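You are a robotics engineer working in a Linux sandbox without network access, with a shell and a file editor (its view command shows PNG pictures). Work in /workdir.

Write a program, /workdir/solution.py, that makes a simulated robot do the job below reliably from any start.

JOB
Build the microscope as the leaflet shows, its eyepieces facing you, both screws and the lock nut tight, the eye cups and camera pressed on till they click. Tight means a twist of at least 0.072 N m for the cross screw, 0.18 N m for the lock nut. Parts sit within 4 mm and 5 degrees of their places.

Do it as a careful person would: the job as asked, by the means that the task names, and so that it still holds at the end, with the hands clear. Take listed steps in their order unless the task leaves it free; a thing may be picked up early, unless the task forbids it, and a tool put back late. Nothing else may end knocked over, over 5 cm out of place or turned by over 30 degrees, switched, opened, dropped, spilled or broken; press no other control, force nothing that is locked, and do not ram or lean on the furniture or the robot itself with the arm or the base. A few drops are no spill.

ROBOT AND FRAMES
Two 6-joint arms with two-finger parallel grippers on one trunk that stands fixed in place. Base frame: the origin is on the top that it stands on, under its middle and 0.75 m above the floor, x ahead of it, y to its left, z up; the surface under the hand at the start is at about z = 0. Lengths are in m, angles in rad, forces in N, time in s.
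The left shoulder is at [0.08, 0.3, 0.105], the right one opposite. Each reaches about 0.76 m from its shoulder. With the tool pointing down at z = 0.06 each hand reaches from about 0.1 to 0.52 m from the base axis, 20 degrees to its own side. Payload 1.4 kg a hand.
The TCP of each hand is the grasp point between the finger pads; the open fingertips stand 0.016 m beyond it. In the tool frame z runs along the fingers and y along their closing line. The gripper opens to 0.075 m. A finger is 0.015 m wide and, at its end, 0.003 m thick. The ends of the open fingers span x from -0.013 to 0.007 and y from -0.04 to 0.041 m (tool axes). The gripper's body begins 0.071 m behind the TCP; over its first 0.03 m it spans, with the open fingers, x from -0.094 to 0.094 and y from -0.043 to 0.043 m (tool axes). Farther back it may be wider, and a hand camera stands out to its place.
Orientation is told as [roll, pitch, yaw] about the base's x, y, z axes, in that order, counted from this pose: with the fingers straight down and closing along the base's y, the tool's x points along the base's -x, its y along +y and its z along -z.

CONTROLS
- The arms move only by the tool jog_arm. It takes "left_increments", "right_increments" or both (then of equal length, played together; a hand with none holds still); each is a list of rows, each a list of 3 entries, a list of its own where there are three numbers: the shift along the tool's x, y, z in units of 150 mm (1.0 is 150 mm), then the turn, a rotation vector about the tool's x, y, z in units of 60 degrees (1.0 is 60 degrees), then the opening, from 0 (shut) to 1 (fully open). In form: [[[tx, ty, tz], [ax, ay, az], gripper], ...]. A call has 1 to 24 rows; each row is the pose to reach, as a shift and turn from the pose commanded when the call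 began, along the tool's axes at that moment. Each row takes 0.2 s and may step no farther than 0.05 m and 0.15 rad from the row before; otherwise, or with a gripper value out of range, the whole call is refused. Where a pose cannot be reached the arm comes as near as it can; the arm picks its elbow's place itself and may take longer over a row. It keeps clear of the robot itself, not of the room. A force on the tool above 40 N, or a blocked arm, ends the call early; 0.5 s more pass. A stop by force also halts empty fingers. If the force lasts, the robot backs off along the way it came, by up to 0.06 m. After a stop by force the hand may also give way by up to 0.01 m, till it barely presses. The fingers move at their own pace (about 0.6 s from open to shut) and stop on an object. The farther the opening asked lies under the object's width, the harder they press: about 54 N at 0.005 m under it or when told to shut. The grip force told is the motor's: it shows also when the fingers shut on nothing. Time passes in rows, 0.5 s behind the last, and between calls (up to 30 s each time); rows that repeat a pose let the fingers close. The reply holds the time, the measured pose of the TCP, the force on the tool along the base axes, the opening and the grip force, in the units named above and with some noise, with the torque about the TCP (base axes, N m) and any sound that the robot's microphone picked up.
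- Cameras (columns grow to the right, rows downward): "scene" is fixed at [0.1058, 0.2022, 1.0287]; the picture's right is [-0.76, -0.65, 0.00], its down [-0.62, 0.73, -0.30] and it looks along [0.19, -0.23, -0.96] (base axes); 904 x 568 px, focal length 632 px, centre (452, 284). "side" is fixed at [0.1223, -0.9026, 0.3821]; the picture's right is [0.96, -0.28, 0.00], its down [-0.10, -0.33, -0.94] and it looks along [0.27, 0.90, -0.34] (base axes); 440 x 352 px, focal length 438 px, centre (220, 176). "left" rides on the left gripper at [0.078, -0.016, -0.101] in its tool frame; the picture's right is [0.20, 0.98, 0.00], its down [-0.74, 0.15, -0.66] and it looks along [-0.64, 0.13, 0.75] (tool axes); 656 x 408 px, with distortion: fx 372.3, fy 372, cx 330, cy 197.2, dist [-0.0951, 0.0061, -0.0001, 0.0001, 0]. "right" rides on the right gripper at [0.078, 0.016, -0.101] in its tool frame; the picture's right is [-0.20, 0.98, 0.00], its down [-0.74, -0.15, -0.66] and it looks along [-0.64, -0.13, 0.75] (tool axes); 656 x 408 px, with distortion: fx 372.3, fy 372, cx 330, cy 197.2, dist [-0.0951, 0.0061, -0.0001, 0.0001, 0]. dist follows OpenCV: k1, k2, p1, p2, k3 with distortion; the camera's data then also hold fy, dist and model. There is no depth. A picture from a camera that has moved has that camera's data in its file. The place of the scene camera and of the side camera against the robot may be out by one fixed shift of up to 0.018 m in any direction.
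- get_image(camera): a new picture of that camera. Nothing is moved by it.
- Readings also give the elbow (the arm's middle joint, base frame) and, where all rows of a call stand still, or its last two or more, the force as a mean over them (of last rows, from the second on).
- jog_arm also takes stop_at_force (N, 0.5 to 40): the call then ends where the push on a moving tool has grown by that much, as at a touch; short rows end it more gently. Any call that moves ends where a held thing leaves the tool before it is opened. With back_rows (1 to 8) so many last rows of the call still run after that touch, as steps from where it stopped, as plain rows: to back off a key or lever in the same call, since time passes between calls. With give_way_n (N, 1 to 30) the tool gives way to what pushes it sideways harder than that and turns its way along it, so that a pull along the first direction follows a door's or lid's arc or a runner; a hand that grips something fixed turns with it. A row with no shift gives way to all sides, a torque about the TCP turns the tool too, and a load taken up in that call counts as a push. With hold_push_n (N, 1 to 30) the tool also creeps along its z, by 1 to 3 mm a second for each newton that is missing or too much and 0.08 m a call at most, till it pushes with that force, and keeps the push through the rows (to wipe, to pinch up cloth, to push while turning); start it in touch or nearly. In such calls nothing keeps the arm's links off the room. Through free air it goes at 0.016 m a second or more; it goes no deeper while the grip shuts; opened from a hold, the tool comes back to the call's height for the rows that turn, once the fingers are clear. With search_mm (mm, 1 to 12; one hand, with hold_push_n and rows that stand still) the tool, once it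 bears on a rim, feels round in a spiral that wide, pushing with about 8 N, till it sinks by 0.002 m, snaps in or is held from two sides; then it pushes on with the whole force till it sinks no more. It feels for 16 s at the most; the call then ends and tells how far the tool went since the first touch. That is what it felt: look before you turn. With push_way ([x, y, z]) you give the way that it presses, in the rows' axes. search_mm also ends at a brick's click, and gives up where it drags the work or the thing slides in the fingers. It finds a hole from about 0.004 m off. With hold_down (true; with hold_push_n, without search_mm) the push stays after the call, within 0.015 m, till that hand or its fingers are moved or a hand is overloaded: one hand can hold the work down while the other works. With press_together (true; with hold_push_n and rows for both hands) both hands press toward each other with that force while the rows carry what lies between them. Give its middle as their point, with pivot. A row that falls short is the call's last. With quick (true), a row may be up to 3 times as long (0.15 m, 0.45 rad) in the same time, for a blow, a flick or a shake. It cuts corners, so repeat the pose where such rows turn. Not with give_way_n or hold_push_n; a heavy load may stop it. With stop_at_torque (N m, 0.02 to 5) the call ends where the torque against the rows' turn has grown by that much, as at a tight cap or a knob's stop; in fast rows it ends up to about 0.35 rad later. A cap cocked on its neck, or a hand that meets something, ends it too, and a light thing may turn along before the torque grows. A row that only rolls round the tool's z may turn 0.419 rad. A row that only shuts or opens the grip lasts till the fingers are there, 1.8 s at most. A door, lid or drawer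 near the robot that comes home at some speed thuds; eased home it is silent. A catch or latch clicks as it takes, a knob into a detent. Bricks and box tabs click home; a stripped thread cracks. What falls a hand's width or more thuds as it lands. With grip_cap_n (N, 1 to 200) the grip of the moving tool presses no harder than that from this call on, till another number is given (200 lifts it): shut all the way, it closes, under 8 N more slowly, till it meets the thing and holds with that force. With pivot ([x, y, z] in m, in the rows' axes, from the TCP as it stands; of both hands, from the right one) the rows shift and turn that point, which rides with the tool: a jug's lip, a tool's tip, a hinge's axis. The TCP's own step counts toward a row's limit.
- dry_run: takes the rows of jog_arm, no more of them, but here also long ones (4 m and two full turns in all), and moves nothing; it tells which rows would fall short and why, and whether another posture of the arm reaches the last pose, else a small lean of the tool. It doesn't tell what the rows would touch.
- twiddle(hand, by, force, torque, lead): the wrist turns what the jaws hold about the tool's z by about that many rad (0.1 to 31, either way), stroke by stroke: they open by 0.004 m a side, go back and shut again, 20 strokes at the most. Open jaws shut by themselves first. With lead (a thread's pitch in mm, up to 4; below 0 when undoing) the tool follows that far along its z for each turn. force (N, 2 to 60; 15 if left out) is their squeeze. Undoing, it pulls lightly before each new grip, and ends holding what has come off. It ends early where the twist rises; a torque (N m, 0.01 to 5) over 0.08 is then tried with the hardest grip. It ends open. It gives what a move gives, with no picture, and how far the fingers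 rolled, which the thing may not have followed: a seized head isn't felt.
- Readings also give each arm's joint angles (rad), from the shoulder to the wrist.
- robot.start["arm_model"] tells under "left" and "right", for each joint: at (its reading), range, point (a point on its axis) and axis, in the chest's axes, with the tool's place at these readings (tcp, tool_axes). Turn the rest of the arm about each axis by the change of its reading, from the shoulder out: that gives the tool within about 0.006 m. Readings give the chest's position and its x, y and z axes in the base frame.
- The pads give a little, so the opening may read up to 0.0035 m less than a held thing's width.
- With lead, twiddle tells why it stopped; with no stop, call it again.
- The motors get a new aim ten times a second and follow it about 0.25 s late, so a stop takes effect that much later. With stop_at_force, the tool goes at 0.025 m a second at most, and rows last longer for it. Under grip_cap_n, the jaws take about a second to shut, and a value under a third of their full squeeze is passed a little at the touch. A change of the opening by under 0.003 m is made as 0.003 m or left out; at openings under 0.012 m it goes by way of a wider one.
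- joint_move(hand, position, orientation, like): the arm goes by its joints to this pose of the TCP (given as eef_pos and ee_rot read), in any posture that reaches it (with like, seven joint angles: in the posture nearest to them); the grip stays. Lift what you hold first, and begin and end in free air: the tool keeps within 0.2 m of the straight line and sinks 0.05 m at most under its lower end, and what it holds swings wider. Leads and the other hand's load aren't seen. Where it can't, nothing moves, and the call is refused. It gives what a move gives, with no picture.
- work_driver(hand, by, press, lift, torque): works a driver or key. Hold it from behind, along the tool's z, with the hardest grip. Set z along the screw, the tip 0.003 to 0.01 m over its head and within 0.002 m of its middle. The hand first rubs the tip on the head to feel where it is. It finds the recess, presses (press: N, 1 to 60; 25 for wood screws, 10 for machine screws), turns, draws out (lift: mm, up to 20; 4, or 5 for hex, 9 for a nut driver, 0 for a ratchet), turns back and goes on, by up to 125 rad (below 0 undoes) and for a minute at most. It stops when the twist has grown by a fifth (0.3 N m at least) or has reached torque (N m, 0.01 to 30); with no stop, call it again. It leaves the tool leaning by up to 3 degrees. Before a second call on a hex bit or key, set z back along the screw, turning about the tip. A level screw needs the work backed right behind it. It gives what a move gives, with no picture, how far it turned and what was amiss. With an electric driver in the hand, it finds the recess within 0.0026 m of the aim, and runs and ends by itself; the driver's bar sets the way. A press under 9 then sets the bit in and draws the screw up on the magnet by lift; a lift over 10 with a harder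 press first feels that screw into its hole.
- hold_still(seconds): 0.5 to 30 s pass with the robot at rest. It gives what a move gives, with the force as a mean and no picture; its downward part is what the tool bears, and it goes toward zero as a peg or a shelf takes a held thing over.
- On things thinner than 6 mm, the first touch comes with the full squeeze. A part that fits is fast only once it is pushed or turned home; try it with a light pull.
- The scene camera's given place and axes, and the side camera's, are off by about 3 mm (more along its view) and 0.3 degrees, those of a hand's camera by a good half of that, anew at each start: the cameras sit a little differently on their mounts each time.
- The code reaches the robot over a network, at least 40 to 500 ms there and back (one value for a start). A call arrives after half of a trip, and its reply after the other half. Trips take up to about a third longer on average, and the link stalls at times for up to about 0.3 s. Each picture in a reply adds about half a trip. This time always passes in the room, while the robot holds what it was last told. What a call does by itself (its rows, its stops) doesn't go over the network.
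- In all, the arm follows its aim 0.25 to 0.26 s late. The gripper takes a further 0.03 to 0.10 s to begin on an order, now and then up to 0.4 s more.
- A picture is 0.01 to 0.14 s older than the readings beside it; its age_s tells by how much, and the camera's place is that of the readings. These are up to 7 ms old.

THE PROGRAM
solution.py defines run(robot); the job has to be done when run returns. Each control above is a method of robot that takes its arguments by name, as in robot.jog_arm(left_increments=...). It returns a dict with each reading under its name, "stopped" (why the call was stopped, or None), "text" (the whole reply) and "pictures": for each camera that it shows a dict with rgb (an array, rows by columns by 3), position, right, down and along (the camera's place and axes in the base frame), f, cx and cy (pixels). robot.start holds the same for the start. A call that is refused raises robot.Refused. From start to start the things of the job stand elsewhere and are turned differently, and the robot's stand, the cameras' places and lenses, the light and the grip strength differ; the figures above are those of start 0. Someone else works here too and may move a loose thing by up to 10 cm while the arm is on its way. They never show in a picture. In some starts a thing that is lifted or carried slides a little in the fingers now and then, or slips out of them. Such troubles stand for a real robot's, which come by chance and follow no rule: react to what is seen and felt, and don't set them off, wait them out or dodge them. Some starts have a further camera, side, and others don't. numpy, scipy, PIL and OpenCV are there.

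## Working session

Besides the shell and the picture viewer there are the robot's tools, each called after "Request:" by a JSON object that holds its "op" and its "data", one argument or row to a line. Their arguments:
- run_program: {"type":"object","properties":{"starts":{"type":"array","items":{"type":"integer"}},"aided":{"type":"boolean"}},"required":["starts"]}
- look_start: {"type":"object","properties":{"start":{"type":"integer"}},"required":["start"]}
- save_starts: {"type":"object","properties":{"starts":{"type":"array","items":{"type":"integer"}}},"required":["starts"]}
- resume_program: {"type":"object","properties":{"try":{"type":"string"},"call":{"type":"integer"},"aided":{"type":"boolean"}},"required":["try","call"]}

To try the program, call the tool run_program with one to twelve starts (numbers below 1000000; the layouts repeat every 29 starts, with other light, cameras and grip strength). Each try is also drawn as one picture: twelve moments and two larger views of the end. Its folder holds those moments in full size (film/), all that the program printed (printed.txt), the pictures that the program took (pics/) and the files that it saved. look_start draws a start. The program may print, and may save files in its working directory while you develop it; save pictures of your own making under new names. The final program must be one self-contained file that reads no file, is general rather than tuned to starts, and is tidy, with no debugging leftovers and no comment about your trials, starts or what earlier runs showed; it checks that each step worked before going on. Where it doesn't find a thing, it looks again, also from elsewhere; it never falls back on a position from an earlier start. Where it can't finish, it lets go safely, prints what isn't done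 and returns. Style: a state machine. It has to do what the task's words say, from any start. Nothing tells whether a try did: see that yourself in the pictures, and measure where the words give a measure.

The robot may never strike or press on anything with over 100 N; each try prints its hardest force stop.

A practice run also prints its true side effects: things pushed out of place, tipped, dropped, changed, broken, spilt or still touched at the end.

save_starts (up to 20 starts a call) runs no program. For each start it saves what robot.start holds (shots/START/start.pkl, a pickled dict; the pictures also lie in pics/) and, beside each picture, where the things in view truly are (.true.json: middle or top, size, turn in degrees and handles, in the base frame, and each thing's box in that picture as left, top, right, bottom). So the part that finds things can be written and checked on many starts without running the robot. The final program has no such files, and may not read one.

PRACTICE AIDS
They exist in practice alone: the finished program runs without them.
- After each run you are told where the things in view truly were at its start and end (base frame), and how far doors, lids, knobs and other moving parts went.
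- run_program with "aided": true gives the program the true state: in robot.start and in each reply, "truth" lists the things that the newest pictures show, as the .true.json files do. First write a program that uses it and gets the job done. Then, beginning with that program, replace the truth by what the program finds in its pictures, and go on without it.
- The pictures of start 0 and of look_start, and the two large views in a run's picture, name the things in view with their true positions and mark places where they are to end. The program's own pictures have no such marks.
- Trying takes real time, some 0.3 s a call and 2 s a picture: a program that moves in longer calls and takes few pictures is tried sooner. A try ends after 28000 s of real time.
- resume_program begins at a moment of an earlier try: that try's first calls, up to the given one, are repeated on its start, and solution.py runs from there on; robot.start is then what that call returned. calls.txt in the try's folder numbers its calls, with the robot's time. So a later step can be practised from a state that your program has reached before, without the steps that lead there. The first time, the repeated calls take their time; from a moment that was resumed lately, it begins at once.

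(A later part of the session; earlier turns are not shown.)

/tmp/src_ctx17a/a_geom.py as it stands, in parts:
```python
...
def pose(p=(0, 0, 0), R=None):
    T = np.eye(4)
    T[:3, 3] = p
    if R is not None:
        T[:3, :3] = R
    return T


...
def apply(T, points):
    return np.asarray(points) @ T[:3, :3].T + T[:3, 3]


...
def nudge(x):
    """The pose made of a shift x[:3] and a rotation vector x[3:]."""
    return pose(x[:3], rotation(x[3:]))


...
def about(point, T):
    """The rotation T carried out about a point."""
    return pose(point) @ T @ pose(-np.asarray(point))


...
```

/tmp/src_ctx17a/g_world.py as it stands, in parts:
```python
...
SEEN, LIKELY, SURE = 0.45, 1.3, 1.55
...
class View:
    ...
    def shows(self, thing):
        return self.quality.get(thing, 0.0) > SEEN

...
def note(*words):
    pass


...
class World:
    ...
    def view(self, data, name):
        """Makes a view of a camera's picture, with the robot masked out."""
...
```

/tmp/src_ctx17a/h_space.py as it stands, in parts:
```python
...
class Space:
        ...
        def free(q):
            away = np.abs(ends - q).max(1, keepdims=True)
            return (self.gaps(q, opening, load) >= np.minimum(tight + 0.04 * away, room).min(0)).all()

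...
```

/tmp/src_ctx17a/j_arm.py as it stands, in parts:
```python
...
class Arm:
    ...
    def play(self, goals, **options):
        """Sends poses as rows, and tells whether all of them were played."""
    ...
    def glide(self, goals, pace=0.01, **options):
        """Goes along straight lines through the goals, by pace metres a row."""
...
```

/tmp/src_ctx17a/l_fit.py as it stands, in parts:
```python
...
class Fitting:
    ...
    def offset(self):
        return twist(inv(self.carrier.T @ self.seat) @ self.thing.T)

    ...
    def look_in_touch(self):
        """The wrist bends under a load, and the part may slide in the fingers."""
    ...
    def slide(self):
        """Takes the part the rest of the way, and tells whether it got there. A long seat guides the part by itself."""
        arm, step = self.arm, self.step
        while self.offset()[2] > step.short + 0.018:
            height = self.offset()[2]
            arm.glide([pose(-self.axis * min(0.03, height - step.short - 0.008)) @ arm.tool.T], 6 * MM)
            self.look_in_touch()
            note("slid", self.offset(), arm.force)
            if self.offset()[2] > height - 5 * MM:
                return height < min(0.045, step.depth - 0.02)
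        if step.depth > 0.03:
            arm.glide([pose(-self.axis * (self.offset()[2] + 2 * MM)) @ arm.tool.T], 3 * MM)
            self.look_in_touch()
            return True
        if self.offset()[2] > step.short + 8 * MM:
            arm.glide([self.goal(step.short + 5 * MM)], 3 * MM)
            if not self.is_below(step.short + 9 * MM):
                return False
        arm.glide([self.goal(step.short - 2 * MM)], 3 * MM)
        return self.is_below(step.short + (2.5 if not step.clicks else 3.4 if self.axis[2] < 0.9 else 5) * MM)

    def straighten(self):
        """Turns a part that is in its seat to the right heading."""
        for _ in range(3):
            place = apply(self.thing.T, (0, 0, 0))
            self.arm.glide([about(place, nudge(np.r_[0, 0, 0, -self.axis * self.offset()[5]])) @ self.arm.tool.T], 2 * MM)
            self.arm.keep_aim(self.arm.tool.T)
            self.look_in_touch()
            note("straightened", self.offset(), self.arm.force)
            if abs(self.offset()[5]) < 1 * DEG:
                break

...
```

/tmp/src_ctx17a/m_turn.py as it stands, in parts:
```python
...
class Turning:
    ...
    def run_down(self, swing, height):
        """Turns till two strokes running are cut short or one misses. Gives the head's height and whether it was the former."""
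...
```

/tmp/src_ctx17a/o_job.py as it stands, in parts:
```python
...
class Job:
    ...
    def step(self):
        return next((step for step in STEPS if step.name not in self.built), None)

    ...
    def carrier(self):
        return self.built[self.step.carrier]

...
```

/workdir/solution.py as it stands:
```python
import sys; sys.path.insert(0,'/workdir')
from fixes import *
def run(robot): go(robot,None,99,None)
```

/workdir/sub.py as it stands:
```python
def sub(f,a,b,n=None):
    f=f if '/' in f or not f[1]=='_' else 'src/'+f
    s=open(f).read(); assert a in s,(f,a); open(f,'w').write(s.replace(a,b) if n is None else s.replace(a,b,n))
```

View /workdir/v/a.png

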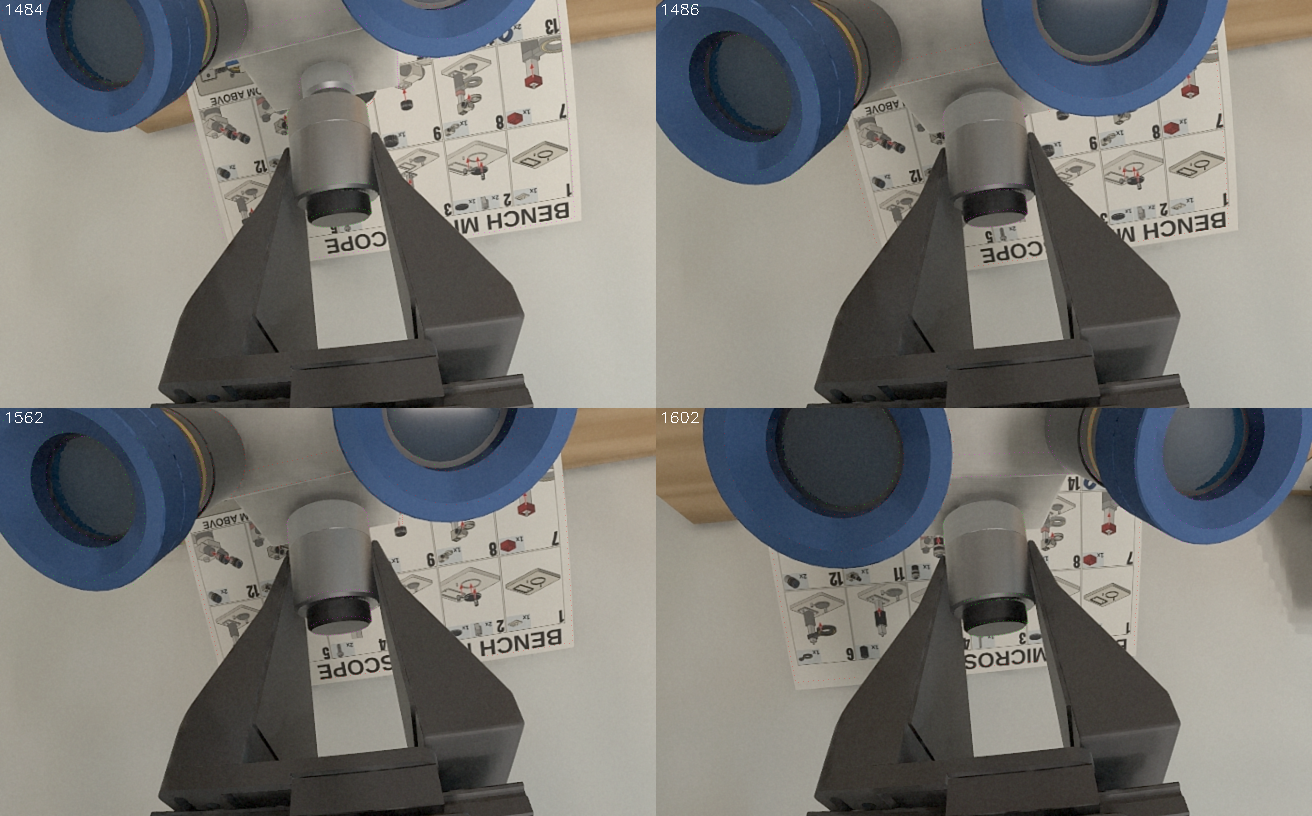

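```bash
cd /workdir && sed -n '/^class View/,/^def misheading/p' src/g_world.py | head -120; sed -n '/    def observe/,/    def obstacles/p' src/g_world.py
```

```text
class View:
    """A picture, the camera that took it, and how well each thing was seen in it."""

    def __init__(self, picture, camera):
        self.picture, self.camera = picture, camera
        self.quality, self.amount = {}, {}

    def shows(self, thing):
        return self.quality.get(thing, 0.0) > SEEN

    def lacks(self, thing, quality=SEEN):
        return thing in self.quality and self.amount[thing] > 20 and self.quality[thing] <= quality


ROBOT = [(STAND, np.eye(4))] + [(ARM_FOOT, shift(x, y, 0)) for x, y, _ in ROOT.values()]


def note(*words):
    pass


def desc(stance):
    return ""


class Table:
    """A map of where the table has been seen bare, where something unknown lies on it, and how smooth it has looked."""

    CELL, CORNER, SIZE, CLUTTER = 5 * MM, np.array([-0.06, -0.9]), (160, 300), 0.028

    def __init__(self):
        self.points = np.c_[np.indices(self.SIZE).reshape(2, -1).T * self.CELL + self.CORNER, np.zeros(np.prod(self.SIZE))]
        self.bare, self.taken = np.zeros(self.SIZE, bool), np.zeros(self.SIZE, bool)
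        self.room, self.smoothness = np.ones(self.SIZE), np.zeros(self.SIZE, int)

    def spacing(self, mask):
        return cv2.distanceTransform(mask.astype(np.uint8), cv2.DIST_L2, 5).clip(0, 200) * self.CELL

    def around(self, things):
        """The cells under and next to these things."""
        named = np.zeros(self.SIZE, np.uint8)
        for thing in things:
            cells = (apply(thing.T, thing.kind.skin)[:, :2] - self.CORNER) / self.CELL
            cv2.fillConvexPoly(named, cv2.convexHull(np.round(cells[:, ::-1]).astype(np.int32)), 1)
        return self.spacing(named == 0) <= 0.02

    def mark(self, bare, taken, marred, things):
        self.smoothness = np.clip(self.smoothness + np.where(marred, -2, bare).reshape(self.SIZE), -3, 1)
        self.bare |= bare.reshape(self.SIZE)
        self.taken = (self.taken | taken.reshape(self.SIZE)) & ~self.around(things)
        self.room = self.spacing(self.bare | ~self.taken)

    def vacate(self, thing):
        """Where a part has stood, another can stand."""
        self.smoothness[self.around([thing])] = 1

    def distances(self, points):
        """How far points are from the table and from the unknown things on it."""
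        i, j = np.clip(np.round((points[:, :2] - self.CORNER) / self.CELL).astype(int), 0, np.array(self.SIZE) - 1).T
        return np.minimum(points[:, 2], np.hypot(self.room[i, j], np.maximum(points[:, 2] - self.CLUTTER, 0)))

    def clear_points(self, radius):
        x, y, _ = self.points.T
        return self.points[(self.spacing(self.smoothness > 0).ravel() > radius) & (x > 0.05) & (x < 0.62)][::3]

    def shun(self, point):
        self.smoothness[(np.linalg.norm(self.points[:, :2] - point[:2], axis=1) < 0.02).reshape(self.SIZE)] = -3


class World:
    def __init__(self, start):
        self.belief = Belief()
        self.tools = {hand: Tool(self.belief, hand, inverse(hand, told_pose(start, hand))) for hand in HANDS}
        self.cameras = {hand: tool.camera for hand, tool in self.tools.items()}
        self.cameras["scene"] = Frame(self.belief, None, camera_pose(start["pictures"]["scene"]), spread(10 * MM, 0.5))
        self.things = [Thing(self.belief, kind) for kind in [BASE, *(step.kind for step in STEPS), BLOCK, LEAFLET, LEAFLET]]
        self.base, self.table, self.refused, self.mirages = self.things[0], Table(), [], []
        self.clicked = self.thudded = False
        self.rng = np.random.default_rng(0)
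        self.blanks = {hand: Picture(start["pictures"][hand]) for hand in HANDS}

    def listen(self, reply):
        heard = " ".join(line for line in reply["text"].splitlines() if line.startswith("heard"))
        self.clicked |= "click" in heard or "snap" in heard
        self.thudded |= "thud" in heard

    def refuses(self, hand, q):
        """Whether an attempt has failed at about these joint angles."""
        return any(hand == other and np.abs(q - p).max() < 0.2 for other, p in self.refused)

    def doubt_in(self, thing):
        """Gives up a thing's place. It will take a better match to find it there again."""
        thing.known = False
        self.mirages.append((thing.kind, thing.T[:3, 3]))

    def worth_needed(self, kind, T):
        count = sum(other is kind and norm(place - T[:3, 3]) < 0.02 for other, place in self.mirages)
        return min(LIKELY + 0.08 * count, SURE)

    def doubtful(self):
        return [thing for thing in self.movable() if thing.worth < SURE]

    def known(self):
        return [thing for thing in self.things if thing.known]

    def movable(self):
        return [thing for thing in self.known() if thing.loose and thing.kind.grips]

    def built(self):
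        return [thing for thing in self.known() if thing is self.base or isinstance(thing.parent, Thing)]

    def coming(self, kind):
        """The shapes and poses of the parts that are still to be built on before the last one of a kind is fetched."""
        poses, bodies = {"base": self.base.T @ rz(misheading(self.base) * self.askance())}, []
        for step in STEPS[:max(k for k, step in enumerate(STEPS) if step.kind is kind)]:
            poses[step.name] = poses[step.carrier] @ step.seat
            bodies.append((step.kind.shape, poses[step.name]))
        return bodies[len(self.built()) - 1:]

    def askance(self, degrees=16):
    def observe(self, view, thing, steady=False):
        """Fits a thing to a view and corrects the belief by it. A steady thing is sought farther off only if it isn't seen."""
        best, tool = self.fit(view, thing), view.camera.parent
        view.amount[thing] = best.amount
        if best.amount < 6:
            return
        may_stray = best.amount > (60 if thing is self.base else 15) and not isinstance(thing.parent, Thing)
        if best.solve().quality < (SEEN if steady else 0.7) and may_stray:
            wide = self.fit(view, thing, thing.nudged()).solve()
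            moves = best.edges.jacobian(view.picture, best.guess) @ (wide.x - best.x)
            if wide.quality > max(best.quality + 0.15, 0.7 if steady else 0.55) and np.abs(moves).max() > 2.5:
                note("  nudged", thing.kind.name, best.quality, wide.quality, wide.x)
                thing.loosen(thing.nudged())
                if tool and not any(view.shows(t) and t.parent is not tool for t in view.quality):
                    tool.loosen(6 * tool.wobble())
                best = wide
        view.quality[thing] = best.quality if best.misfit < 40 else 0.0
        thing.misses += best.amount > 40 and best.quality < 0.25
        if view.shows(thing):
            thing.misses = 0
            self.belief.observe(thing.against(view.camera)[1], *best.information())

    def seek(self, view, thing, poses, doubt):
        """Tries a thing that is seen badly, together with what rides on it, at other poses against its parent.

        A pose doesn't count as better just for hiding the edges that match badly."""
        local, group = thing.local, [thing] + [t for t in view.amount if t.parent is thing]
        carried = [adjoint(inv(t.T) @ thing.T) for t in group]
        share = (thing.doubt(thing.parent) + doubt) @ np.linalg.pinv(thing.doubt(view.camera) + doubt)
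        now = np.average([view.quality.get(t, 0.0) for t in group], weights=[view.amount.get(t, 0.0) + 1 for t in group])
        found, enough = [(max(0.55, now + 0.15), None)], sum(view.amount.get(t, 0.0) for t in group) / 2
        for thing.local in poses:
            fits = [self.fit(view, t, A @ doubt @ A.T) for t, A in zip(group, carried)]
            seen = [fit.solve() for fit in fits if fit.amount > 15]
            if seen and sum(fit.amount for fit in seen) > (enough if now > 0.3 else min(enough, 40)):
                quality = np.average([fit.quality for fit in seen], weights=[fit.amount for fit in seen])
                found.append((quality, thing.local @ nudge(share @ fits[0].x) if fits[0] in seen else thing.local))
        quality, T = max(found, key=lambda f: f[0])
        thing.local = local if T is None else T
        note("  sought", thing.kind.name, now, max([f[0] for f in found[1:]], default=0), twist(inv(local) @ thing.local))
        if T is not None:
            thing.loosen(doubt)
            for t in group:
                self.observe(view, t)

    def follow(self, view, steady=None):
        """Fits the known things to a view, the plainest first. Two like parts that turn out to be in one place are one."""
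        back = inv(view.camera.T)
        view.amount = {t: 0.0 for t in self.known() if view.picture.may_show(apply(back @ t.T, t.shape.centre), t.shape.radius)}
        amounts = {t: self.fit(view, t).amount * (3 if t.kind is BASE else 1) for t in view.amount if t.kind is not LEAFLET}
        for thing in sorted(amounts, key=lambda t: -amounts[t]):
            self.observe(view, thing, thing is steady)
        for a, b in itertools.combinations(sorted(self.movable(), key=lambda t: -t.worth), 2):
            b.known &= a.kind is not b.kind or norm(apply(a.T - b.T, a.shape.centre)) > 0.4 * a.shape.radius
        return view
```

```bash
cd /workdir && cat src/k_hands.py
```

```text
from j_arm import *
# ---------------------------------------------------------------------------------------------
# Looking, picking and putting.

POSTURES = [rz(heading * DEG) @ ry(-lean * DEG) @ DOWN @ rz(roll * DEG)
            for heading in range(0, 360, 20) for lean in (0, 15, 30, 45) for roll in (0, 45, -45, 90, -90, 135, -135, 180)
            if lean or not roll]
LOOKOUTS = np.array([(0.5, 0.3), (0.2, 0.3), (0.18, 0.1), (0.45, 0.1), (0.47, -0.12), (0.17, -0.1), (0.18, -0.29), (0.48, -0.3)])


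class Hands:
    def __init__(self, robot):
        self.robot, self.world = robot, World(robot.start)
        self.arms = {hand: Arm(robot, self.world, hand) for hand in HANDS}

    def look(self, camera, steady=None):
        reply = self.robot.get_image(camera=camera)
        data = reply["pictures"][camera]
        self.world.listen(reply)
        if camera in self.arms:
            self.arms[camera].read_picture(data)
        view = self.world.follow(self.world.view(data, camera), steady)
        for thing in self.world.built():
            if thing.spins and view.lacks(thing):
                self.world.seek(view, thing, [thing.local @ rz(a * DEG) for a in (-6, 6, -14, 14, -24, 24, -36, 36)], thing.spin())
        return view

    def look_at_load(self, arm, steady=False):
        """Looks at the held thing, which may have slid or swung between the pads. A soft one is out of shape and never matches well."""
        thing, spot, soft = arm.held, arm.grasp.spot, arm.grasp.squash > 0
        view, size = self.look(arm.hand, thing if steady or soft else None), min(thing.shape.radius, 0.035)
        if view.quality.get(thing, 1.0) < (0.33 if soft else SEEN if steady else 0.55) and thing.kind is not SCREW:
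            down, A = -arm.tool.T[2, :3] * (1, 0, 1), adjoint(inv(thing.local) @ pose(spot))
            poses = [pose(down * drop * size) @ about(spot, ry(angle * DEG)) @ thing.local
                     for drop in (0, 0.25, 0.5) for angle in (0, -12, 12, -24, 24)]
            self.world.seek(view, thing, poses, A @ spread(np.array([0.12 * size, 0.5 * MM, 0.12 * size]), np.array([3, 5, 3])) @ A.T)
        return view

    def park(self, hand):
        arm = self.arms[hand]
        if np.abs(arm.tool.q - PARK[hand]).max() > 0.1:
            arm.travel(PARK[hand], FULL, self.world.unknown_height())

    def park_both(self):
        for hand in sorted(HANDS, key=lambda hand: -norm(self.arms[hand].tool.q - PARK[hand])):
            self.park(hand)

    def use(self, hand):
        self.park(OTHER[hand])
        return self.arms[hand]

    def viewpoint(self, hand, point, distances, wish, floor=0.0):
        """Joints at which the hand's camera looks at a point. wish gives a cost for the line of sight."""
        tool, options = self.world.tools[hand], []
        space = Space(self.world, hand, self.world.obstacles(), True, floor)
        ray = MOUNT[hand][:3, :3] @ unit(np.array([0, -0.18, 1]))
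        for k, distance in enumerate(distances):
            for R in POSTURES:
                T = pose(point) @ R @ pose(-MOUNT[hand][:3, 3] - ray * distance)
                q = tool.rough_joints(T) if T[2, 3] > floor + 0.03 else None
                if joint_room(q) > 0.1 and not self.world.refuses(hand, q):
                    options.append((wish(R[:3, :3] @ ray) + 0.15 * norm(q - tool.q) + 0.2 * k, len(options), q, (T @ MOUNT[hand])[:3, 3]))
        ranked = sorted((cost + 2 * self.world.screened(point, eye), k, q) for cost, k, q, eye in sorted(options)[:300])
        return next((q for _, _, q in ranked if all(min(space.gaps(q, width)) > 0.02 for width in (FULL, 0.02))), None)

    def inspect(self, point, wish, hand="right", distances=(0.17, 0.21, 0.26)):
        """Looks at a point from near by with a hand's camera."""
        q = self.viewpoint(hand, point, distances, wish)
        if q is not None:
            self.use(hand).travel(q, FULL)
        return self.look(hand)

    def search(self, camera, thorough=False):
        search = Search(self.world, self.look(camera))
        search.run(thorough)
        return search.strangers

    def search_at(self, point, distance, slant=(0, 0), thorough=False):
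        """Searches round a point of the table with a hand's camera. Gives the places of what it can't name."""
        floor, sight = self.world.unknown_height(), unit(np.r_[slant, -1.0])
        for hand in HANDS if point[1] < 0.08 else HANDS[::-1]:
            q = self.viewpoint(hand, np.r_[point[:2], 0], distance + np.arange(4) * 0.05, lambda ray: angle_between(ray, sight), floor)
            if q is not None:
                self.use(hand).travel(q, FULL, floor)
                return self.search(hand, thorough)
        return []

    def survey(self):
        """Looks over the whole table."""
        for camera in ("scene", *HANDS):
            search = Search(self.world, self.world.follow(self.world.view(self.robot.start["pictures"][camera], camera)))
            search.run()
        for hand, arm in self.arms.items():
            arm.play(joint_rows(hand, arm.tool.q, arm.tool.q - (0, 0.4, 0, 0, 0, 0)))
            self.park(hand)
        self.search("scene")
        self.find([self.world.base], np.array([0.35, -0.3]))
        self.look_round()

    def look_round(self):
        for point in self.lookouts():
            self.search_at(point, 0.3)
        self.find(self.world.things[:-3], self.world.base.T[:2, 3])

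    def lookouts(self):
        base = self.world.base
        return np.clip(LOOKOUTS + (0, base.T[1, 3] if base.known else -0.25), -0.75, 0.6)

    def find(self, things, near):
        """Searches round a place, then wherever something unnamed lies, from new sides till the things are found."""
        for distance, slant in ((0.26, (0, 0)), (0.2, (0.5, -0.4)), (0.24, (0.3, 0.7))):
            if all(thing.known for thing in things):
                return
            strangers, seen = self.search_at(near, distance, slant, True), [near]
            if not all(thing.known for thing in things):
                self.park_both()
                strangers += self.search("scene", True) + [thing.T[:3, 3] for thing in self.world.doubtful()]
            while not all(thing.known for thing in things):
                places = [(norm(p[:2] - near) + cost, p[:2]) for group, cost in ((strangers, 0), (self.lookouts(), 0.3)) for p in group
                          if min(norm(p[:2] - other) for other in seen) > 0.07 and -0.02 < p[0] < 0.7 and self.world.may_hold(p)]
                if not places:
                    break
                seen.append(min(places, key=lambda place: place[0])[1])
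                strangers += self.search_at(seen[-1], distance, slant, True)

    def forget(self, thing):
        """Takes a thing to be somewhere on the table near where it was. A hand that had it opens."""
        arm = next((arm for arm in self.arms.values() if arm.held is thing), None)
        thing.attach(None)
        thing.fallen = True
        self.world.doubt_in(thing)
        if arm:
            arm.tool.load = 0.0
            arm.grip(min(arm.holding + 7 * MM, FULL))

    def examine(self, thing, step, skipped=0):
        """Looks at a fitted part till it has been seen well, first from where the hand is unless that is skipped. Tells how well.

        The height of a shallow part shows only from the side."""
        middle, carrier, best = apply(thing.T, thing.shape.centre), thing.parent, 0.0
        hand = max(HANDS, key=lambda hand: norm(self.arms[hand].tool.q - PARK[hand]))
        for other in (thing, carrier):
            other.loosen(other.spin() / 4)
        wishes = (None, lambda ray: abs(ray[2] + (0.7 if step.spins else 0.3)), lambda ray: abs(ray[2] + 0.8) + abs(ray[1] - 0.4),
                  lambda ray: abs(ray[2] + 0.5) + abs(ray[1] + 0.6))
        for k, wish in list(enumerate(wishes))[skipped:]:
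            view = self.inspect(middle, wish) if wish else self.look(hand)
            if k and carrier.spins and not view.shows(thing) and not view.shows(carrier):
                self.world.seek(view, carrier, [carrier.local @ rz(angle * DEG) for angle in range(0, 360, 10)], carrier.spin())
            if k and not view.shows(thing):
                poses = [step.seat @ shift(0, 0, z) @ rz(angle * DEG) for z in np.arange(0, step.depth + 5 * MM, 8 * MM)
                         for angle in (range(0, 360 // thing.kind.folds, 12) if step.spins else (0,))]
                self.world.seek(view, thing, poses, thing.nudged())
            best = max(best, view.quality.get(thing, 0.0))
            note("result", view.quality.get(thing), view.amount.get(thing), step.offset(thing), np.sqrt(np.diag(thing.doubt(thing.parent))))
            if view.shows(thing) and (k or step.depth > 5 * MM):
                break
        if best < (0.55 if self.world.thudded else 0.42):
            raise Lost(thing)
        return best

    def finds_in_seat(self, thing, step, carrier):
        """Whether a part that was lost over its seat has dropped into it."""
        step.place(thing, carrier)
        with contextlib.suppress(Lost):
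            if self.examine(thing, step, 1) > 0.6:
                return True
        self.forget(thing)
        return False

    def vouches(self, view, thing):
        """Whether a near view shows a thing where it is believed to be. A screw or a fallen part is easily mistaken, so it is checked anew."""
        if (thing.kind is SCREW or len(thing.rests) > 1) and thing.loose and thing in view.quality:
            search = Search(self.world, view)
            if search.maps is not None:
                (search.review if thing.kind is SCREW else search.review_rest)(thing)
        return thing.known and view.shows(thing)

    def finds_in_place(self, thing):
        """Looks from near by whether a loose thing lies where it is believed to."""
        hand = "right" if thing.T[1, 3] < 0.08 else "left"
        return self.vouches(self.inspect(apply(thing.T, thing.shape.centre), lambda ray: 2 * ray[2], hand), thing)

    def pick(self, thing, stance):
        arm = self.seize(thing, stance)
        arm.tool.load = thing.kind.mass
        if thing.kind.lowest(thing.T) < 0.01:
            self.world.table.vacate(thing)
        arm.glide([pose(thing.rise) @ arm.tool.T], 5 * MM)

    def draw_in(self, thing, stance):
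        """Draws a ring toward the arm with the shut fingertips."""
        arm, pull = self.reach_for(thing, stance), stance.grip.pull
        T = shift(0, 0, -1.5 * MM) @ arm.tool.T
        arm.glide([T, pose(pull) @ T], 3 * MM)
        thing.put(pose(0.7 * pull) @ thing.T, 6 * MM, 0.1)
        self.withdraw(arm, stance)
        self.forget(thing)
        self.find([thing], thing.T[:2, 3])

    def reach_for(self, thing, stance):
        """Brings the fingers to a thing. One that the coming hand sees badly is first checked from above."""
        arm, grip, middle = self.use(stance.hand), stance.grip.T, apply(stance.T, thing.shape.centre)
        thing.relabel(min((thing.T @ turn for turn in thing.kind.turns), key=lambda T: norm(T - stance.T)))

        def goal(back):
            return pose(stance.way * back) @ thing.T @ grip

        def check_place():
            if np.linalg.norm(apply(thing.T, thing.kind.skin) - apply(stance.T, thing.kind.skin), axis=1).max() > 8 * MM:
                raise Trouble("the %s has moved" % thing.kind.name)

        def seen(checked):
            view = self.look(arm.hand, thing if checked else None)
            found = view.quality.get(thing, 1.0) > 0.2 if checked else self.vouches(view, thing)
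            check_place()
            return found

        def reach(back, tolerance):
            arm.settle(goal(back), tolerance)
            if norm((goal(back) - arm.tool.T)[:3, 3]) > tolerance + 3 * MM:
                self.world.refused.append((arm.hand, arm.joints_for(goal(0))))
                arm.glide([goal(stance.standoff)])
                raise Trouble("the hand does not come to the %s" % thing.kind.name)

        grazing = unit((goal(0) @ MOUNT[arm.hand])[:3, 3] - middle)[2] < 0.45
        for checked in (True,) if grazing else (False, True):
            if checked and not self.vouches(self.inspect(middle, lambda ray: 2 * ray[2], arm.hand), thing):
                raise Lost(thing)
            check_place()
            arm.travel(arm.joints_for(goal(stance.standoff)), stance.opening)
            if seen(checked):
                break
            if checked or not thing.known:
                raise Lost(thing)
        reach(stance.standoff, 2 * MM)
        arm.glide([goal(14 * MM)])
        seen(True)
        reach(14 * MM, 1 * MM)
        arm.glide([goal(0)], 5 * MM)
        reach(0, 0.7 * MM)
        return arm

    def seize(self, thing, stance):
        arm = self.reach_for(thing, stance)
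        width = arm.grip(stance.grip.squash and stance.grip.width - stance.grip.squash, 200)
        note("grip", thing.kind.name, width, twist(inv(thing.T @ stance.grip.T) @ arm.tool.T))
        if abs(width - stance.grip.width + 1.3 * MM) > min(3.5 * MM, 0.16 * stance.grip.width):
            arm.grip(stance.opening)
            self.withdraw(arm, stance)
            raise Lost(thing)
        self.clasp(arm, thing, stance.grip)
        return arm

    def clasp(self, arm, thing, grip):
        """Takes in that the closing fingers have centred the thing and squared it to themselves."""
        thing.attach(arm.tool)
        thing.local, grip = thing.local @ grip.T @ inv(grip.held.T), grip.held
        A = adjoint(inv(thing.local))
        thing.loosen(A @ spread(np.array([0.3, 3, 0.3]) * MM, np.array([2, 0.5, 2])) @ A.T)
        axes = np.eye(6)[[1, 3, 5]]
        arm.tool.measure(thing, axes @ twist(thing.local @ grip.T), np.diag([0.3 * MM, 0.5 * DEG, 0.5 * DEG]) ** 2, axes)
        arm.grasp, arm.holding, arm.balks = grip, arm.tool.width, 0

    def release(self, arm, stance, parent):
        thing = arm.held
        thing.attach(parent)
        arm.tool.load = 0.0
        arm.grip(stance.opening)
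        return thing

    def withdraw(self, arm, stance):
        T = arm.tool.T
        arm.glide([pose(stance.way * 8 * MM) @ T], 4 * MM)
        arm.glide([pose(stance.way * stance.standoff) @ T])

    def put(self, stance):
        """Sets the held thing down on the table. If it stops short at place after place, it hangs lower than was believed."""
        arm = self.arms[stance.hand]
        thing = arm.held

        def goal(height):
            return pose(UP * height) @ stance.T @ inv(thing.local)

        arm.travel(arm.joints_for(goal(HOVER)))
        self.look_at_load(arm)
        note("load", thing.kind.name, twist(thing.local @ stance.grip.T))
        arm.settle(goal(HOVER), 2 * MM)
        arm.glide([goal(4 * MM), goal(-1.5 * MM)], 4 * MM)
        note("put", thing.kind.name, twist(inv(stance.T) @ thing.T))
        miss = apply(thing.T - stance.T, thing.shape.centre)
        if miss[2] > (4 + 3 * arm.balks) * MM or norm(miss[:2]) > 12 * MM:
            arm.balks += 1
            self.world.table.shun(apply(stance.T, thing.shape.centre))
            arm.glide([pose(UP * HOVER) @ arm.tool.T], 5 * MM)
            raise Trouble("the %s does not come down on the table" % thing.kind.name)
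        self.release(arm, stance, None)
        thing.put(shift(*(thing.T - stance.T)[:2, 3], 0) @ stance.T, 1.5 * MM, 2)
        self.withdraw(arm, stance)
        self.look(arm.hand)

    def put_away(self, arm, pick):
        """Sets the held thing down, as it now lies in the fingers, on a free spot near where it came from."""
        hold = copy.copy(pick)
        hold.grip = arm.grasp.shifted(inv(arm.held.local))
        for method, stance in ((Planner, hold), (TightPlanner, hold), (TightPlanner, pick)):
            planner = method(self.world, arm.held)
            errand = planner.transfer([stance], planner.spots(pick.T[:3, 3]))
            if errand:
                return self.put(errand.goal)
        if arm.held.kind.lowest(pick.T) > 0.01:
            raise Stuck("there is no place to put the %s down" % arm.held.kind.name)
        return self.put(pick)

    def lower_and_open(self):
        """The last resort: a held thing is lowered till it rests on something, and let go."""
        for arm in self.arms.values():
            if arm.held:
                arm.glide([shift(0, 0, -arm.held.kind.lowest(arm.held.T)) @ arm.tool.T], 5 * MM, stop_at_force=10)
                self.forget(arm.held)
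```

```bash
cd /workdir && grep -n "lacks(" src/*.py | cut -c1-170; grep -n "^SEEN\|SEEN =" src/*.py; sed -n '/^class Step/,/^FACING_STEP/p' src/c_parts.py
```

```text
src/g_world.py:82:    def lacks(self, thing, quality=SEEN):
src/h_find.py:233:            unsure = self.view.lacks(thing) or thorough and thing.worth < SURE
src/k_hands.py:24:            if thing.spins and view.lacks(thing):
src/l_fit.py:47:        strayed = self.carrier.spins and (self.view.lacks(self.carrier, 0.35) or offset[2] < -4 * MM)
src/l_fit.py:56:        if not view.lacks(self.thing, 0.3) and not self.slipped():
src/l_fit.py:208:        self.astray = self.hands.look(self.arm.hand).lacks(self.thing, 0.3)
src/g_world.py:6:SEEN, LIKELY, SURE = 0.45, 1.3, 1.55
class Step:
    """A part's place on another one, how deep it goes into or over it, and how far short the hand may let go.

    A part that spins is free to turn in its seat. One with a tilt goes in edge first."""

    def __init__(self, name, kind, carrier, seat, depth, short=0.0, thread=None, clicks=False, spins=False, tilt=0.0):
        self.name, self.kind, self.carrier, self.seat, self.tilt = name, kind, carrier, seat, tilt * DEG
        self.depth, self.short, self.thread, self.clicks, self.spins = depth * MM, short * MM, thread, clicks, spins
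        self.highest = thread.travel + 4 * MM if thread else 3.5 * MM if clicks else 2.2 * MM
        self.play = spread(0.25 * MM, np.array([0.3, 0.3, 4 if spins else 0.7 if kind.folds else 0.1]))

    def offset(self, thing):
        """How far a thing on the carrier is off its place."""
        return min((twist(inv(self.seat @ turn) @ thing.local) for turn in self.kind.turns), key=lambda x: abs(x[5]))

    def place(self, thing, carrier):
        """Takes a part to lie about as it does when it is let go in its seat."""
        A = adjoint(pose(thing.shape.centre))
        doubt = A @ spread(1.5 * MM, np.array([2, 2, 3 if self.kind.folds else 0.1])) @ A.T
        thing.reset(carrier, self.seat @ shift(0, 0, self.thread.travel if self.thread else 0), doubt)
        thing.known, thing.play = True, self.play

    def is_home(self, thing):
        offset = self.offset(thing)
        return offset[2] < self.highest and norm(offset[:2]) < 3 * MM and norm(offset[3:5]) < (12 if self.thread else 4) * DEG

    def seat_in_belief(self, thing):
        """Takes a part to sit as it should. One that spins keeps the heading that was seen."""
        heading, doubt = 0.0, self.play.copy()
        if self.spins:
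            heading, doubt[5, 5] = self.offset(thing)[5], thing.doubt(thing.parent)[5, 5]
        thing.reset(thing.parent, self.seat @ rz(heading), doubt)


SWING = math.atan2(24, 46)
STEPS = [
    Step("stage disc", DISC, "base", mm(0, -30, 18), 3, 2.3, tilt=4),
    Step("left clip", CLIP, "base", mm(-46, -6, 18) @ rz(-SWING), 11, spins=True),
    Step("right clip", CLIP, "base", mm(46, -6, 18) @ rz(math.pi + SWING), 11, spins=True),
    Step("column", COLUMN, "base", mm(0, 60, 18), 3),
    Step("left screw", SCREW, "base", mm(-32, 60, 11), 15, 7.5, Thread(5, 0.08, 55, -1.6)),
    Step("right screw", SCREW, "base", mm(32, 60, 11), 15, 7.5, Thread(5, 0.08, 55, -1.6)),
    Step("long spacer", LONG, "column", mm(0, 0, 8), 157.5),
    Step("ring lamp", LAMP, "column", mm(0, 0, 78), 87.5),
    Step("short spacer", SHORT, "column", mm(0, 0, 98), 67.5),
    Step("focus arm", FOCUS, "column", mm(0, 0, 118), 47.5),
    Step("lock nut", NUT, "column", mm(0, 0, 168), 10.6, 9, Thread(9, 0.2, 25, 4)),
    Step("zoom barrel", BARREL, "focus arm", mm(0, -90, -28), 44),
    Step("binocular head", HEAD, "zoom barrel", mm(0, 0, 91.7), 10, spins=True),
    Step("left eyepiece", EYEPIECE, "binocular head", OCULAR @ mm(-31, 0, -20), 20),
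    Step("right eyepiece", EYEPIECE, "binocular head", OCULAR @ mm(31, 0, -20), 20),
    Step("left eye cup", CUP, "binocular head", OCULAR @ mm(-31, 0, 16), 8, clicks=True),
    Step("right eye cup", CUP, "binocular head", OCULAR @ mm(31, 0, 16), 8, clicks=True),
    Step("camera tube", TUBE, "binocular head", mm(0, 14.5, 37.8), 10),
    Step("camera", CAMERA, "binocular head", mm(0, 14.5, 71.5), 7.5, clicks=True, spins=True),
]
```

```bash
cd /workdir && cat src/j_arm.py
```

```text
from i_plan import *
# ---------------------------------------------------------------------------------------------
# Moving an arm. Goals are true poses of the tool; what is sent is in terms of its readings.

FULL = 75 * MM


class Trouble(Exception):
    """Something has not gone as planned."""

    weight = 1


class Stuck(Trouble):
    """No way to go on is found among the things as they are believed to stand."""

    weight = 4


class Lost(Trouble):
    """A thing is not where it was believed to be."""

    def __init__(self, thing):
        super().__init__("the %s is not in its place" % thing.kind.name)
        self.thing = thing


class Arm:
    def __init__(self, robot, world, hand):
        self.robot, self.world, self.hand, self.tool = robot, world, hand, world.tools[hand]
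        self.aim = self.told = told_pose(robot.start, hand)
        self.opening, self.cap, self.reply, self.holding = FULL, 200, robot.start, 0.0
        self.lead, self.camera_offsets, self.grasp, self.balks = np.zeros(6), [], None, 0
        self.read_picture(robot.start["pictures"][hand])

    def read_picture(self, data):
        """A picture's camera data are a newer reading of the pose, with a small fixed offset."""
        T = camera_pose(data) @ inv(MOUNT[self.hand])
        self.camera_offsets.append(T[:3, 3] - told_pose(self.reply, self.hand)[:3, 3])
        self.told = pose(-np.median(self.camera_offsets, 0)) @ T
        self.tool.read(self.told)

    @property
    def held(self):
        return next((thing for thing in self.world.known() if thing.parent is self.tool), None)

    @property
    def force(self):
        return np.array(self.reply[self.hand + "_wrist_force"])

    def play(self, goals, **options):
        """Sends poses as rows, and tells whether all of them were played."""
        poses = [self.aim]
        for T in goals:
            x = twist(inv(poses[-1]) @ T)
            n = int(max(norm(x[:3]) / 0.045, norm(x[3:]) / 0.14)) + 1
            poses += [poses[-1] @ nudge(x * (i + 1) / n) for i in range(n)]
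        for k in range(1, len(poses), 20):
            steps = [twist(inv(self.aim) @ T) for T in poses[k:k + 20]]
            rows = [[(x[:3] / 0.15).tolist(), (x[3:] / (60 * DEG)).tolist(), self.opening / FULL] for x in steps]
            self.reply = self.robot.jog_arm(**{self.hand + "_increments": rows}, **options)
            azimuths = np.array([wrist_azimuth(self.hand, T) for T in poses[k:k + 20]])
            swings = [a for a in azimuths[-1] - azimuths if abs(a) > 0.6 * DEG]
            self.aim, self.told = poses[k:k + 20][-1], told_pose(self.reply, self.hand)
            self.tool.read(self.told, swings[-1] if swings else 0.0)
            self.tool.width = self.reply[self.hand + "_gripper_width"]
            self.world.listen(self.reply)
            slack = self.reply[self.hand + "_grip_force"] < 0.6
            if self.held and (self.tool.width < self.holding - 4 * MM or self.grasp.squash and slack):
                self.aim = self.told
                raise Lost(self.held)
            if self.reply["stopped"] or "out of reach" in self.reply["text"] or "would meet" in self.reply["text"]:
                self.aim = self.told
                return False
        return True

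    def joints_for(self, T):
        q = self.tool.joints_for(T)
        if joint_room(q) < -0.03:
            raise Trouble("the %s arm does not reach" % self.hand)
        return q

    def command(self, T, push=None):
        """The pose to ask for so that the tool truly comes to T, and there pushes with the fingertips if it is to."""
        q = self.joints_for(T)
        X = forward(self.hand, q if push is None else np.clip(q + self.tool.leading(q, FINGERTIP, push), JOINT_LOW, JOINT_HIGH))
        return pose(X[:3, 3] + self.lead[:3], rotation(self.lead[3:]) @ X[:3, :3])

    def glide(self, goals, pace=0.01, **options):
        """Goes along straight lines through the goals, by pace metres a row."""
        poses = []
        for start, T in zip([self.tool.T] + goals, goals):
            x = twist(inv(start) @ T)
            n = int(max(norm(x[:3]) / pace, norm(x[3:]) / min(10 * pace, 0.12))) + 1
            poses += [self.command(between(start, T, (k + 1) / n)) for k in range(n)]
        return self.play(poses, **options)

    def settle(self, T, tolerance, point=(0, 0, 0), axis=UP):
        """Creeps to T till a point of the tool is within tolerance of its place there, and less nearly along an axis.

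        Small shifts come out more exactly than turns do, so the tool is turned only where it has to be.
        Where something holds it up, it doesn't push on."""
        tries = []
        for _ in range(8):
            q, place = self.joints_for(T), apply(self.told, point)
            X = forward(self.hand, q)
            error, turn = apply(X, point) - place, rotvec(X[:3, :3] @ self.told[:3, :3].T)
            turn = 0.8 * turn * (norm(turn) > 0.5 * DEG + 5 * tolerance)
            if norm(error - 0.5 * axis * (axis @ error)) < tolerance and not turn.any() or norm(self.aim[:3, 3] - X[:3, 3]) > 0.025:
                break
            tries.append((norm(error), self.aim))
            if len(tries) > 2 and 1 * MM < tries[-1][0] > 0.6 * tries[-3][0]:
                note("   held up", error * 1000)
                self.play([tries[-3][1]])
                break
            swing = wrist_azimuth(self.hand, pose(error) @ self.told) - self.tool.q[0]
            q[0] += (self.tool.slack + math.copysign(Tool.PLAY, swing)) * (abs(swing) > 0.04 * DEG)
            if not self.play([pose(apply(forward(self.hand, q), point) - place) @ about(place, nudge(np.r_[0, 0, 0, turn])) @ self.aim]):
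                break
        self.keep_aim(T)

    def keep_aim(self, T):
        """Takes the present command as the one that brings the tool to T."""
        X = forward(self.hand, self.joints_for(T))
        self.lead = np.r_[self.aim[:3, 3] - X[:3, 3], rotvec(self.aim[:3, :3] @ X[:3, :3].T)]

    def travel(self, q, opening=None, floor=0.0):
        """Goes to these joint readings. Empty fingers take up an opening where they have room for it: before, after or in between."""
        space = Space(self.world, self.hand, self.world.obstacles(self.held), floor=floor)
        stop, widths = None, np.linspace(self.opening, self.opening if opening is None or self.held else opening, 5)
        if abs(widths[-1] - widths[0]) > 1 * MM:
            stop = next((p for p in (self.tool.q, q) if min(space.gaps(p, width)[0] for width in widths) > 7 * MM), PARK[self.hand])
            if stop is not self.tool.q:
                self.follow(space, stop)
            self.grip(opening)
        if stop is not q:
            self.follow(space, q)

    def follow(self, space, q):
        """Goes to these joint readings on a path that is clear of everything."""
        load = self.held and apply(self.held.local, self.held.kind.skin)
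        path = space.path(self.tool.q, q, self.tool.width, load)
        if path is None:
            self.world.refused.append((self.hand, q))
            raise Trouble("the %s arm finds no free path" % self.hand)
        poses, start = [], inverse(self.hand, self.aim)
        for a, b in zip([self.tool.q if start is None else start] + path, path):
            poses += joint_rows(self.hand, a, b)
        self.lead = np.zeros(6)
        if not self.play(poses) and np.abs(self.tool.q - q).max() > 0.06:
            self.world.refused.append((self.hand, q))
            if "would meet" in self.reply["text"]:
                self.play([forward(self.hand, space.roomier(self.tool.q, self.tool.width, load))])
            raise Trouble("the %s arm was stopped on its way" % self.hand)
        self.aim = between(self.aim, self.told, 0.25)

    def grip(self, opening, cap=None, then=(), **options):
        """Opens or shuts the fingers, then goes on through some poses. Gives the width."""
        self.opening = opening
        if cap is not None and cap != self.cap:
            self.cap = options["grip_cap_n"] = cap
        self.play([self.aim, *then], **options)
        return self.tool.width


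def joint_rows(hand, a, b):
    """Tool poses along a line of joint angles, with a gentle start and end."""
    frames = [forward(hand, a + (b - a) * s) for s in np.linspace(0, 1, 13)]
    steps = np.array([twist(inv(A) @ B) for A, B in zip(frames, frames[1:])])
    rows = 12 * max(np.linalg.norm(steps[:, :3], axis=1).max() / 0.04, np.linalg.norm(steps[:, 3:], axis=1).max() / 0.125)
    speeds = np.r_[0.25, 0.6, np.ones(max(math.ceil(rows - 1.7), 0)), 0.55, 0.22, 0.08] if rows > 0.35 else np.ones(1)
    return [forward(hand, a + (b - a) * s) for s in np.cumsum(speeds) / speeds.sum()]
```

```bash
cd /workdir && python3 - <<'E'
from sub import sub
sub('g_world.py','''    def lacks(self, thing, quality=SEEN):
        return thing in self.quality and self.amount[thing] > 20 and self.quality[thing] <= quality
''','''    def support(self, thing):
        """How well a thing was seen together with what rides on it, which vouches for it where its own outline is faint."""
        group = [thing] + [t for t in self.quality if t.parent is thing]
        return np.average([self.quality.get(t, 0.0) for t in group], weights=[self.amount.get(t, 0.0) + 1 for t in group])

    def lacks(self, thing, quality=SEEN):
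        return thing in self.quality and self.amount[thing] > 20 and max(self.quality[thing], self.support(thing) - 0.1) <= quality
''')
sub('g_world.py','''        now = np.average([view.quality.get(t, 0.0) for t in group], weights=[view.amount.get(t, 0.0) + 1 for t in group])
''','''        now = view.support(thing)
''')
sub('k_hands.py','''            best = max(best, view.quality.get(thing, 0.0))
''','''            best = max(best, view.quality.get(thing, 0.0), view.support(thing))
''')
sub('k_hands.py','''            if view.shows(thing) and (k or step.depth > 5 * MM):
''','''            if (view.shows(thing) or view.support(thing) > SEEN) and (k or step.depth > 5 * MM):
''')
E
sed -n 226,240p src/h_find.py; for s in 68 59 62; do grep "checkpoint ring lamp" runs/080_start$s/log.txt | head -6 | cut -c1-60; done; grep -h "slid" runs/080_start*/log.txt | awk '{print $5}' | cut -d'|' -f1 | sort -n | awk '{printf "%s ",$1}' | cut -c1-900
```

```text
        return any(self.identify(*patch, worth + 0.15) for patch in patches[:1])

    def run(self, thorough=False):
        """Looks for the things that aren't known. A thorough search also doubts those that have not matched well."""
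        if self.maps is None:
            return
        for thing in list(self.view.quality):
            unsure = self.view.lacks(thing) or thorough and thing.worth < SURE
            if thing.known and thing.loose and self.grain(thing) < (2 if unsure else 0.7) * thing.grain:
                self.review(thing)
        for thing in self.world.things[-2:]:
            if not thing.known:
                guesses = [self.guess(LEAFLET, (0.6, y, 0), 0.06, np.eye(4), (-8, 0, 8)) for y in np.arange(-0.6, 0.7, 0.12)]
                score, T = max(guesses, key=lambda g: g[0])
                worth, T = self.confirm(LEAFLET, T, 8 * MM, 3) if score > 0.5 else (0, T)
752 == checkpoint ring lamp next=plan t=1378 cpu=75
752 == checkpoint ring lamp next=straighten t=1378 cpu=75
756 == checkpoint ring lamp next=plan t=1386 cpu=75
756 == checkpoint ring lamp next=fetch t=1386 cpu=75
756 == checkpoint ring lamp next=take t=1386 cpu=75
766 == checkpoint ring lamp next=set_down t=1398 cpu=76
727 == checkpoint ring lamp next=plan t=1414 cpu=66
727 == checkpoint ring lamp next=straighten t=1414 cpu=66
731 == checkpoint ring lamp next=plan t=1422 cpu=66
731 == checkpoint ring lamp next=fetch t=1422 cpu=66
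731 == checkpoint ring lamp next=take t=1422 cpu=67
744 == checkpoint ring lamp next=set_down t=1444 cpu=67
570 == checkpoint ring lamp next=plan t=1101 cpu=74
570 == checkpoint ring lamp next=straighten t=1101 cpu=74
575 == checkpoint ring lamp next=plan t=1114 cpu=75
575 == checkpoint ring lamp next=fetch t=1114 cpu=75
575 == checkpoint ring lamp next=take t=1114 cpu=75
587 == checkpoint ring lamp next=set_down t=1130 cpu=75
-6.4 -1.6 -0.2 has 6.1 6.6 7.0 7.4 7.8 7.8 7.9 8.0 8.0 8.5 8.5 8.5 8.8 8.8 8.8 8.9 8.9 8.9 9.0 9.1 9.1 9.1 9.1 9.2 9.3 9.4 9.4 9.5 9.5 9.6 9.7 9.8 9.9 10.0 10.0 10.2 10.4 10.5 10.8 10.8 11.2 11.3 11.3 11.5 11.6 11.6 11.7 11.8 11.8 12.0 12.5 13.4 14.7 18.0 18.5 19.1 19.3 19.4 20.0 20.4 20.5 20.6 20.9 21.1 21.2 21.8 22.0 22.1 22.1 22.2 24.6 26.5 27.6 28.5 28.7 29.4 29.7 29.7 29.8 30.0 30.3 30.5 31.3 31.5 32.0 32.5 33.8 35.7 35.9 35.9 36.3 36.4 38.7 38.9 39.0 39.7 39.8 40.7 42.7 43.4 47.6 48.2 48.3 48.5 48.7 50.8 51.1 51.3 51.4 51.8 51.9 54.7 55.6 62.2 62.9 63.6 64.3 65.1 65.3 65.8 66.6 67.9 70.3 71.3 73.8 89.9 92.1 92.8 93.8 94.0 94.0 95.1 95.5 95.9 99.8 100.5 100.9 119.9 121.0 121.5 121.6 122.1 122.2 123.1 124.0 124.4 124.7 125.8 126.7 
```

```bash
cd /workdir && python3 - <<'E'
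from sub import sub
sub('g_world.py','''max(self.quality[thing], self.support(thing) - 0.1) <= quality''','''self.quality[thing] <= quality''')
sub('l_fit.py','''        strayed = self.carrier.spins and (self.view.lacks(self.carrier, 0.35) or offset[2] < -4 * MM)
''','''        unseen = self.view.lacks(self.carrier, 0.35) and self.view.support(self.carrier) < SEEN
        strayed = self.carrier.spins and (unseen or offset[2] < -4 * MM)
''')
sub('l_fit.py','''        """Takes the part the rest of the way, and tells whether it got there. A long seat guides the part by itself."""
        arm, step = self.arm, self.step
        while self.offset()[2] > step.short + 0.018:
            height = self.offset()[2]
            arm.glide([pose(-self.axis * min(0.03, height - step.short - 0.008)) @ arm.tool.T], 6 * MM)
            self.look_in_touch()
            note("slid", self.offset(), arm.force)
            if self.offset()[2] > height - 5 * MM:
                return height < min(0.045, step.depth - 0.02)
        if step.depth > 0.03:
            arm.glide([pose(-self.axis * (self.offset()[2] + 2 * MM)) @ arm.tool.T], 3 * MM)
            self.look_in_touch()
            return True
        if self.offset()[2] > step.short + 8 * MM:
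''','''        """Takes the part the rest of the way, and tells whether it got there."""
        arm, step = self.arm, self.step
        if step.depth > 0.03:
            return self.run_down()
        if self.offset()[2] > step.short + 8 * MM:
''')
sub('l_fit.py','''    def straighten(self):
''','''    def run_down(self):
        """A long seat guides the part by itself. A part that binds on the way is rocked free."""
        arm, binds = self.arm, 0
        while binds < 3:
            height = self.offset()[2]
            way = min(0.03, height - 8 * MM) if height > 0.018 else height + 2 * MM
            arm.glide([pose(-self.axis * way) @ arm.tool.T], 6 * MM if height > 0.018 else 3 * MM)
            self.look_in_touch()
            note("slid", self.offset(), arm.force)
            if self.offset()[2] < 2.5 * MM:
                return True
            if self.offset()[2] > height - way / 2:
                if height > self.step.depth - 0.015:
                    return False
                binds += 1
                self.rock()
        return self.offset()[2] < min(0.045, self.step.depth - 0.02)

    def rock(self):
        """Lets the part's axis run round a narrow cone, under the push that it has."""
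        arm, (x, y) = self.arm, (self.carrier.T @ self.seat)[:3, :2].T
        turns = [2.5 * DEG * min(k / 3, 1, (13 - k) / 2) * (x * math.cos(k * math.pi / 4) + y * math.sin(k * math.pi / 4)) for k in range(1, 14)]
        arm.play([about(apply(self.thing.T, (0, 0, 0.01)), nudge(np.r_[0, 0, 0, turn])) @ arm.aim for turn in turns])
        self.look_in_touch()
        note("rocked", self.offset(), arm.force)

    def straighten(self):
''')
E
grep "checkpoint ring lamp" runs/080_start68/log.txt | sed -n 7,12p | cut -c1-60;  grep "checkpoint ring lamp" runs/080_start59/log.txt | sed -n 7,12p | cut -c1-60; cat rs.sh
```

```text
773 == checkpoint ring lamp next=plan t=1408 cpu=76
773 == checkpoint ring lamp next=fetch t=1408 cpu=76
773 == checkpoint ring lamp next=take t=1408 cpu=77
788 == checkpoint ring lamp next=fit t=1434 cpu=78
819 == checkpoint ring lamp next=check t=1476 cpu=80
825 == checkpoint ring lamp next=recover t=1487 cpu=83
753 == checkpoint ring lamp next=plan t=1458 cpu=68
753 == checkpoint ring lamp next=fetch t=1458 cpu=68
753 == checkpoint ring lamp next=take t=1458 cpu=68
767 == checkpoint ring lamp next=fit t=1482 cpu=69
802 == checkpoint ring lamp next=check t=1529 cpu=71
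807 == checkpoint ring lamp next=recover t=1537 cpu=72
#!/bin/sh
# rs.sh TRY CALL UPTO [fixname]: write a solution.py that resumes the job (TRY - = fresh)
if [ "$1" = - ]; then R=None; else R="('$1',$2)"; fi
printf "import sys; sys.path.insert(0,'/workdir')\nfrom fixes import *\ndef run(robot): go(robot,$R,$3,${4:-None})\n" > /workdir/solution.py
```

```bash
cd /workdir && ./rs.sh 080_start68 788 8
```

```text
(no output)
```

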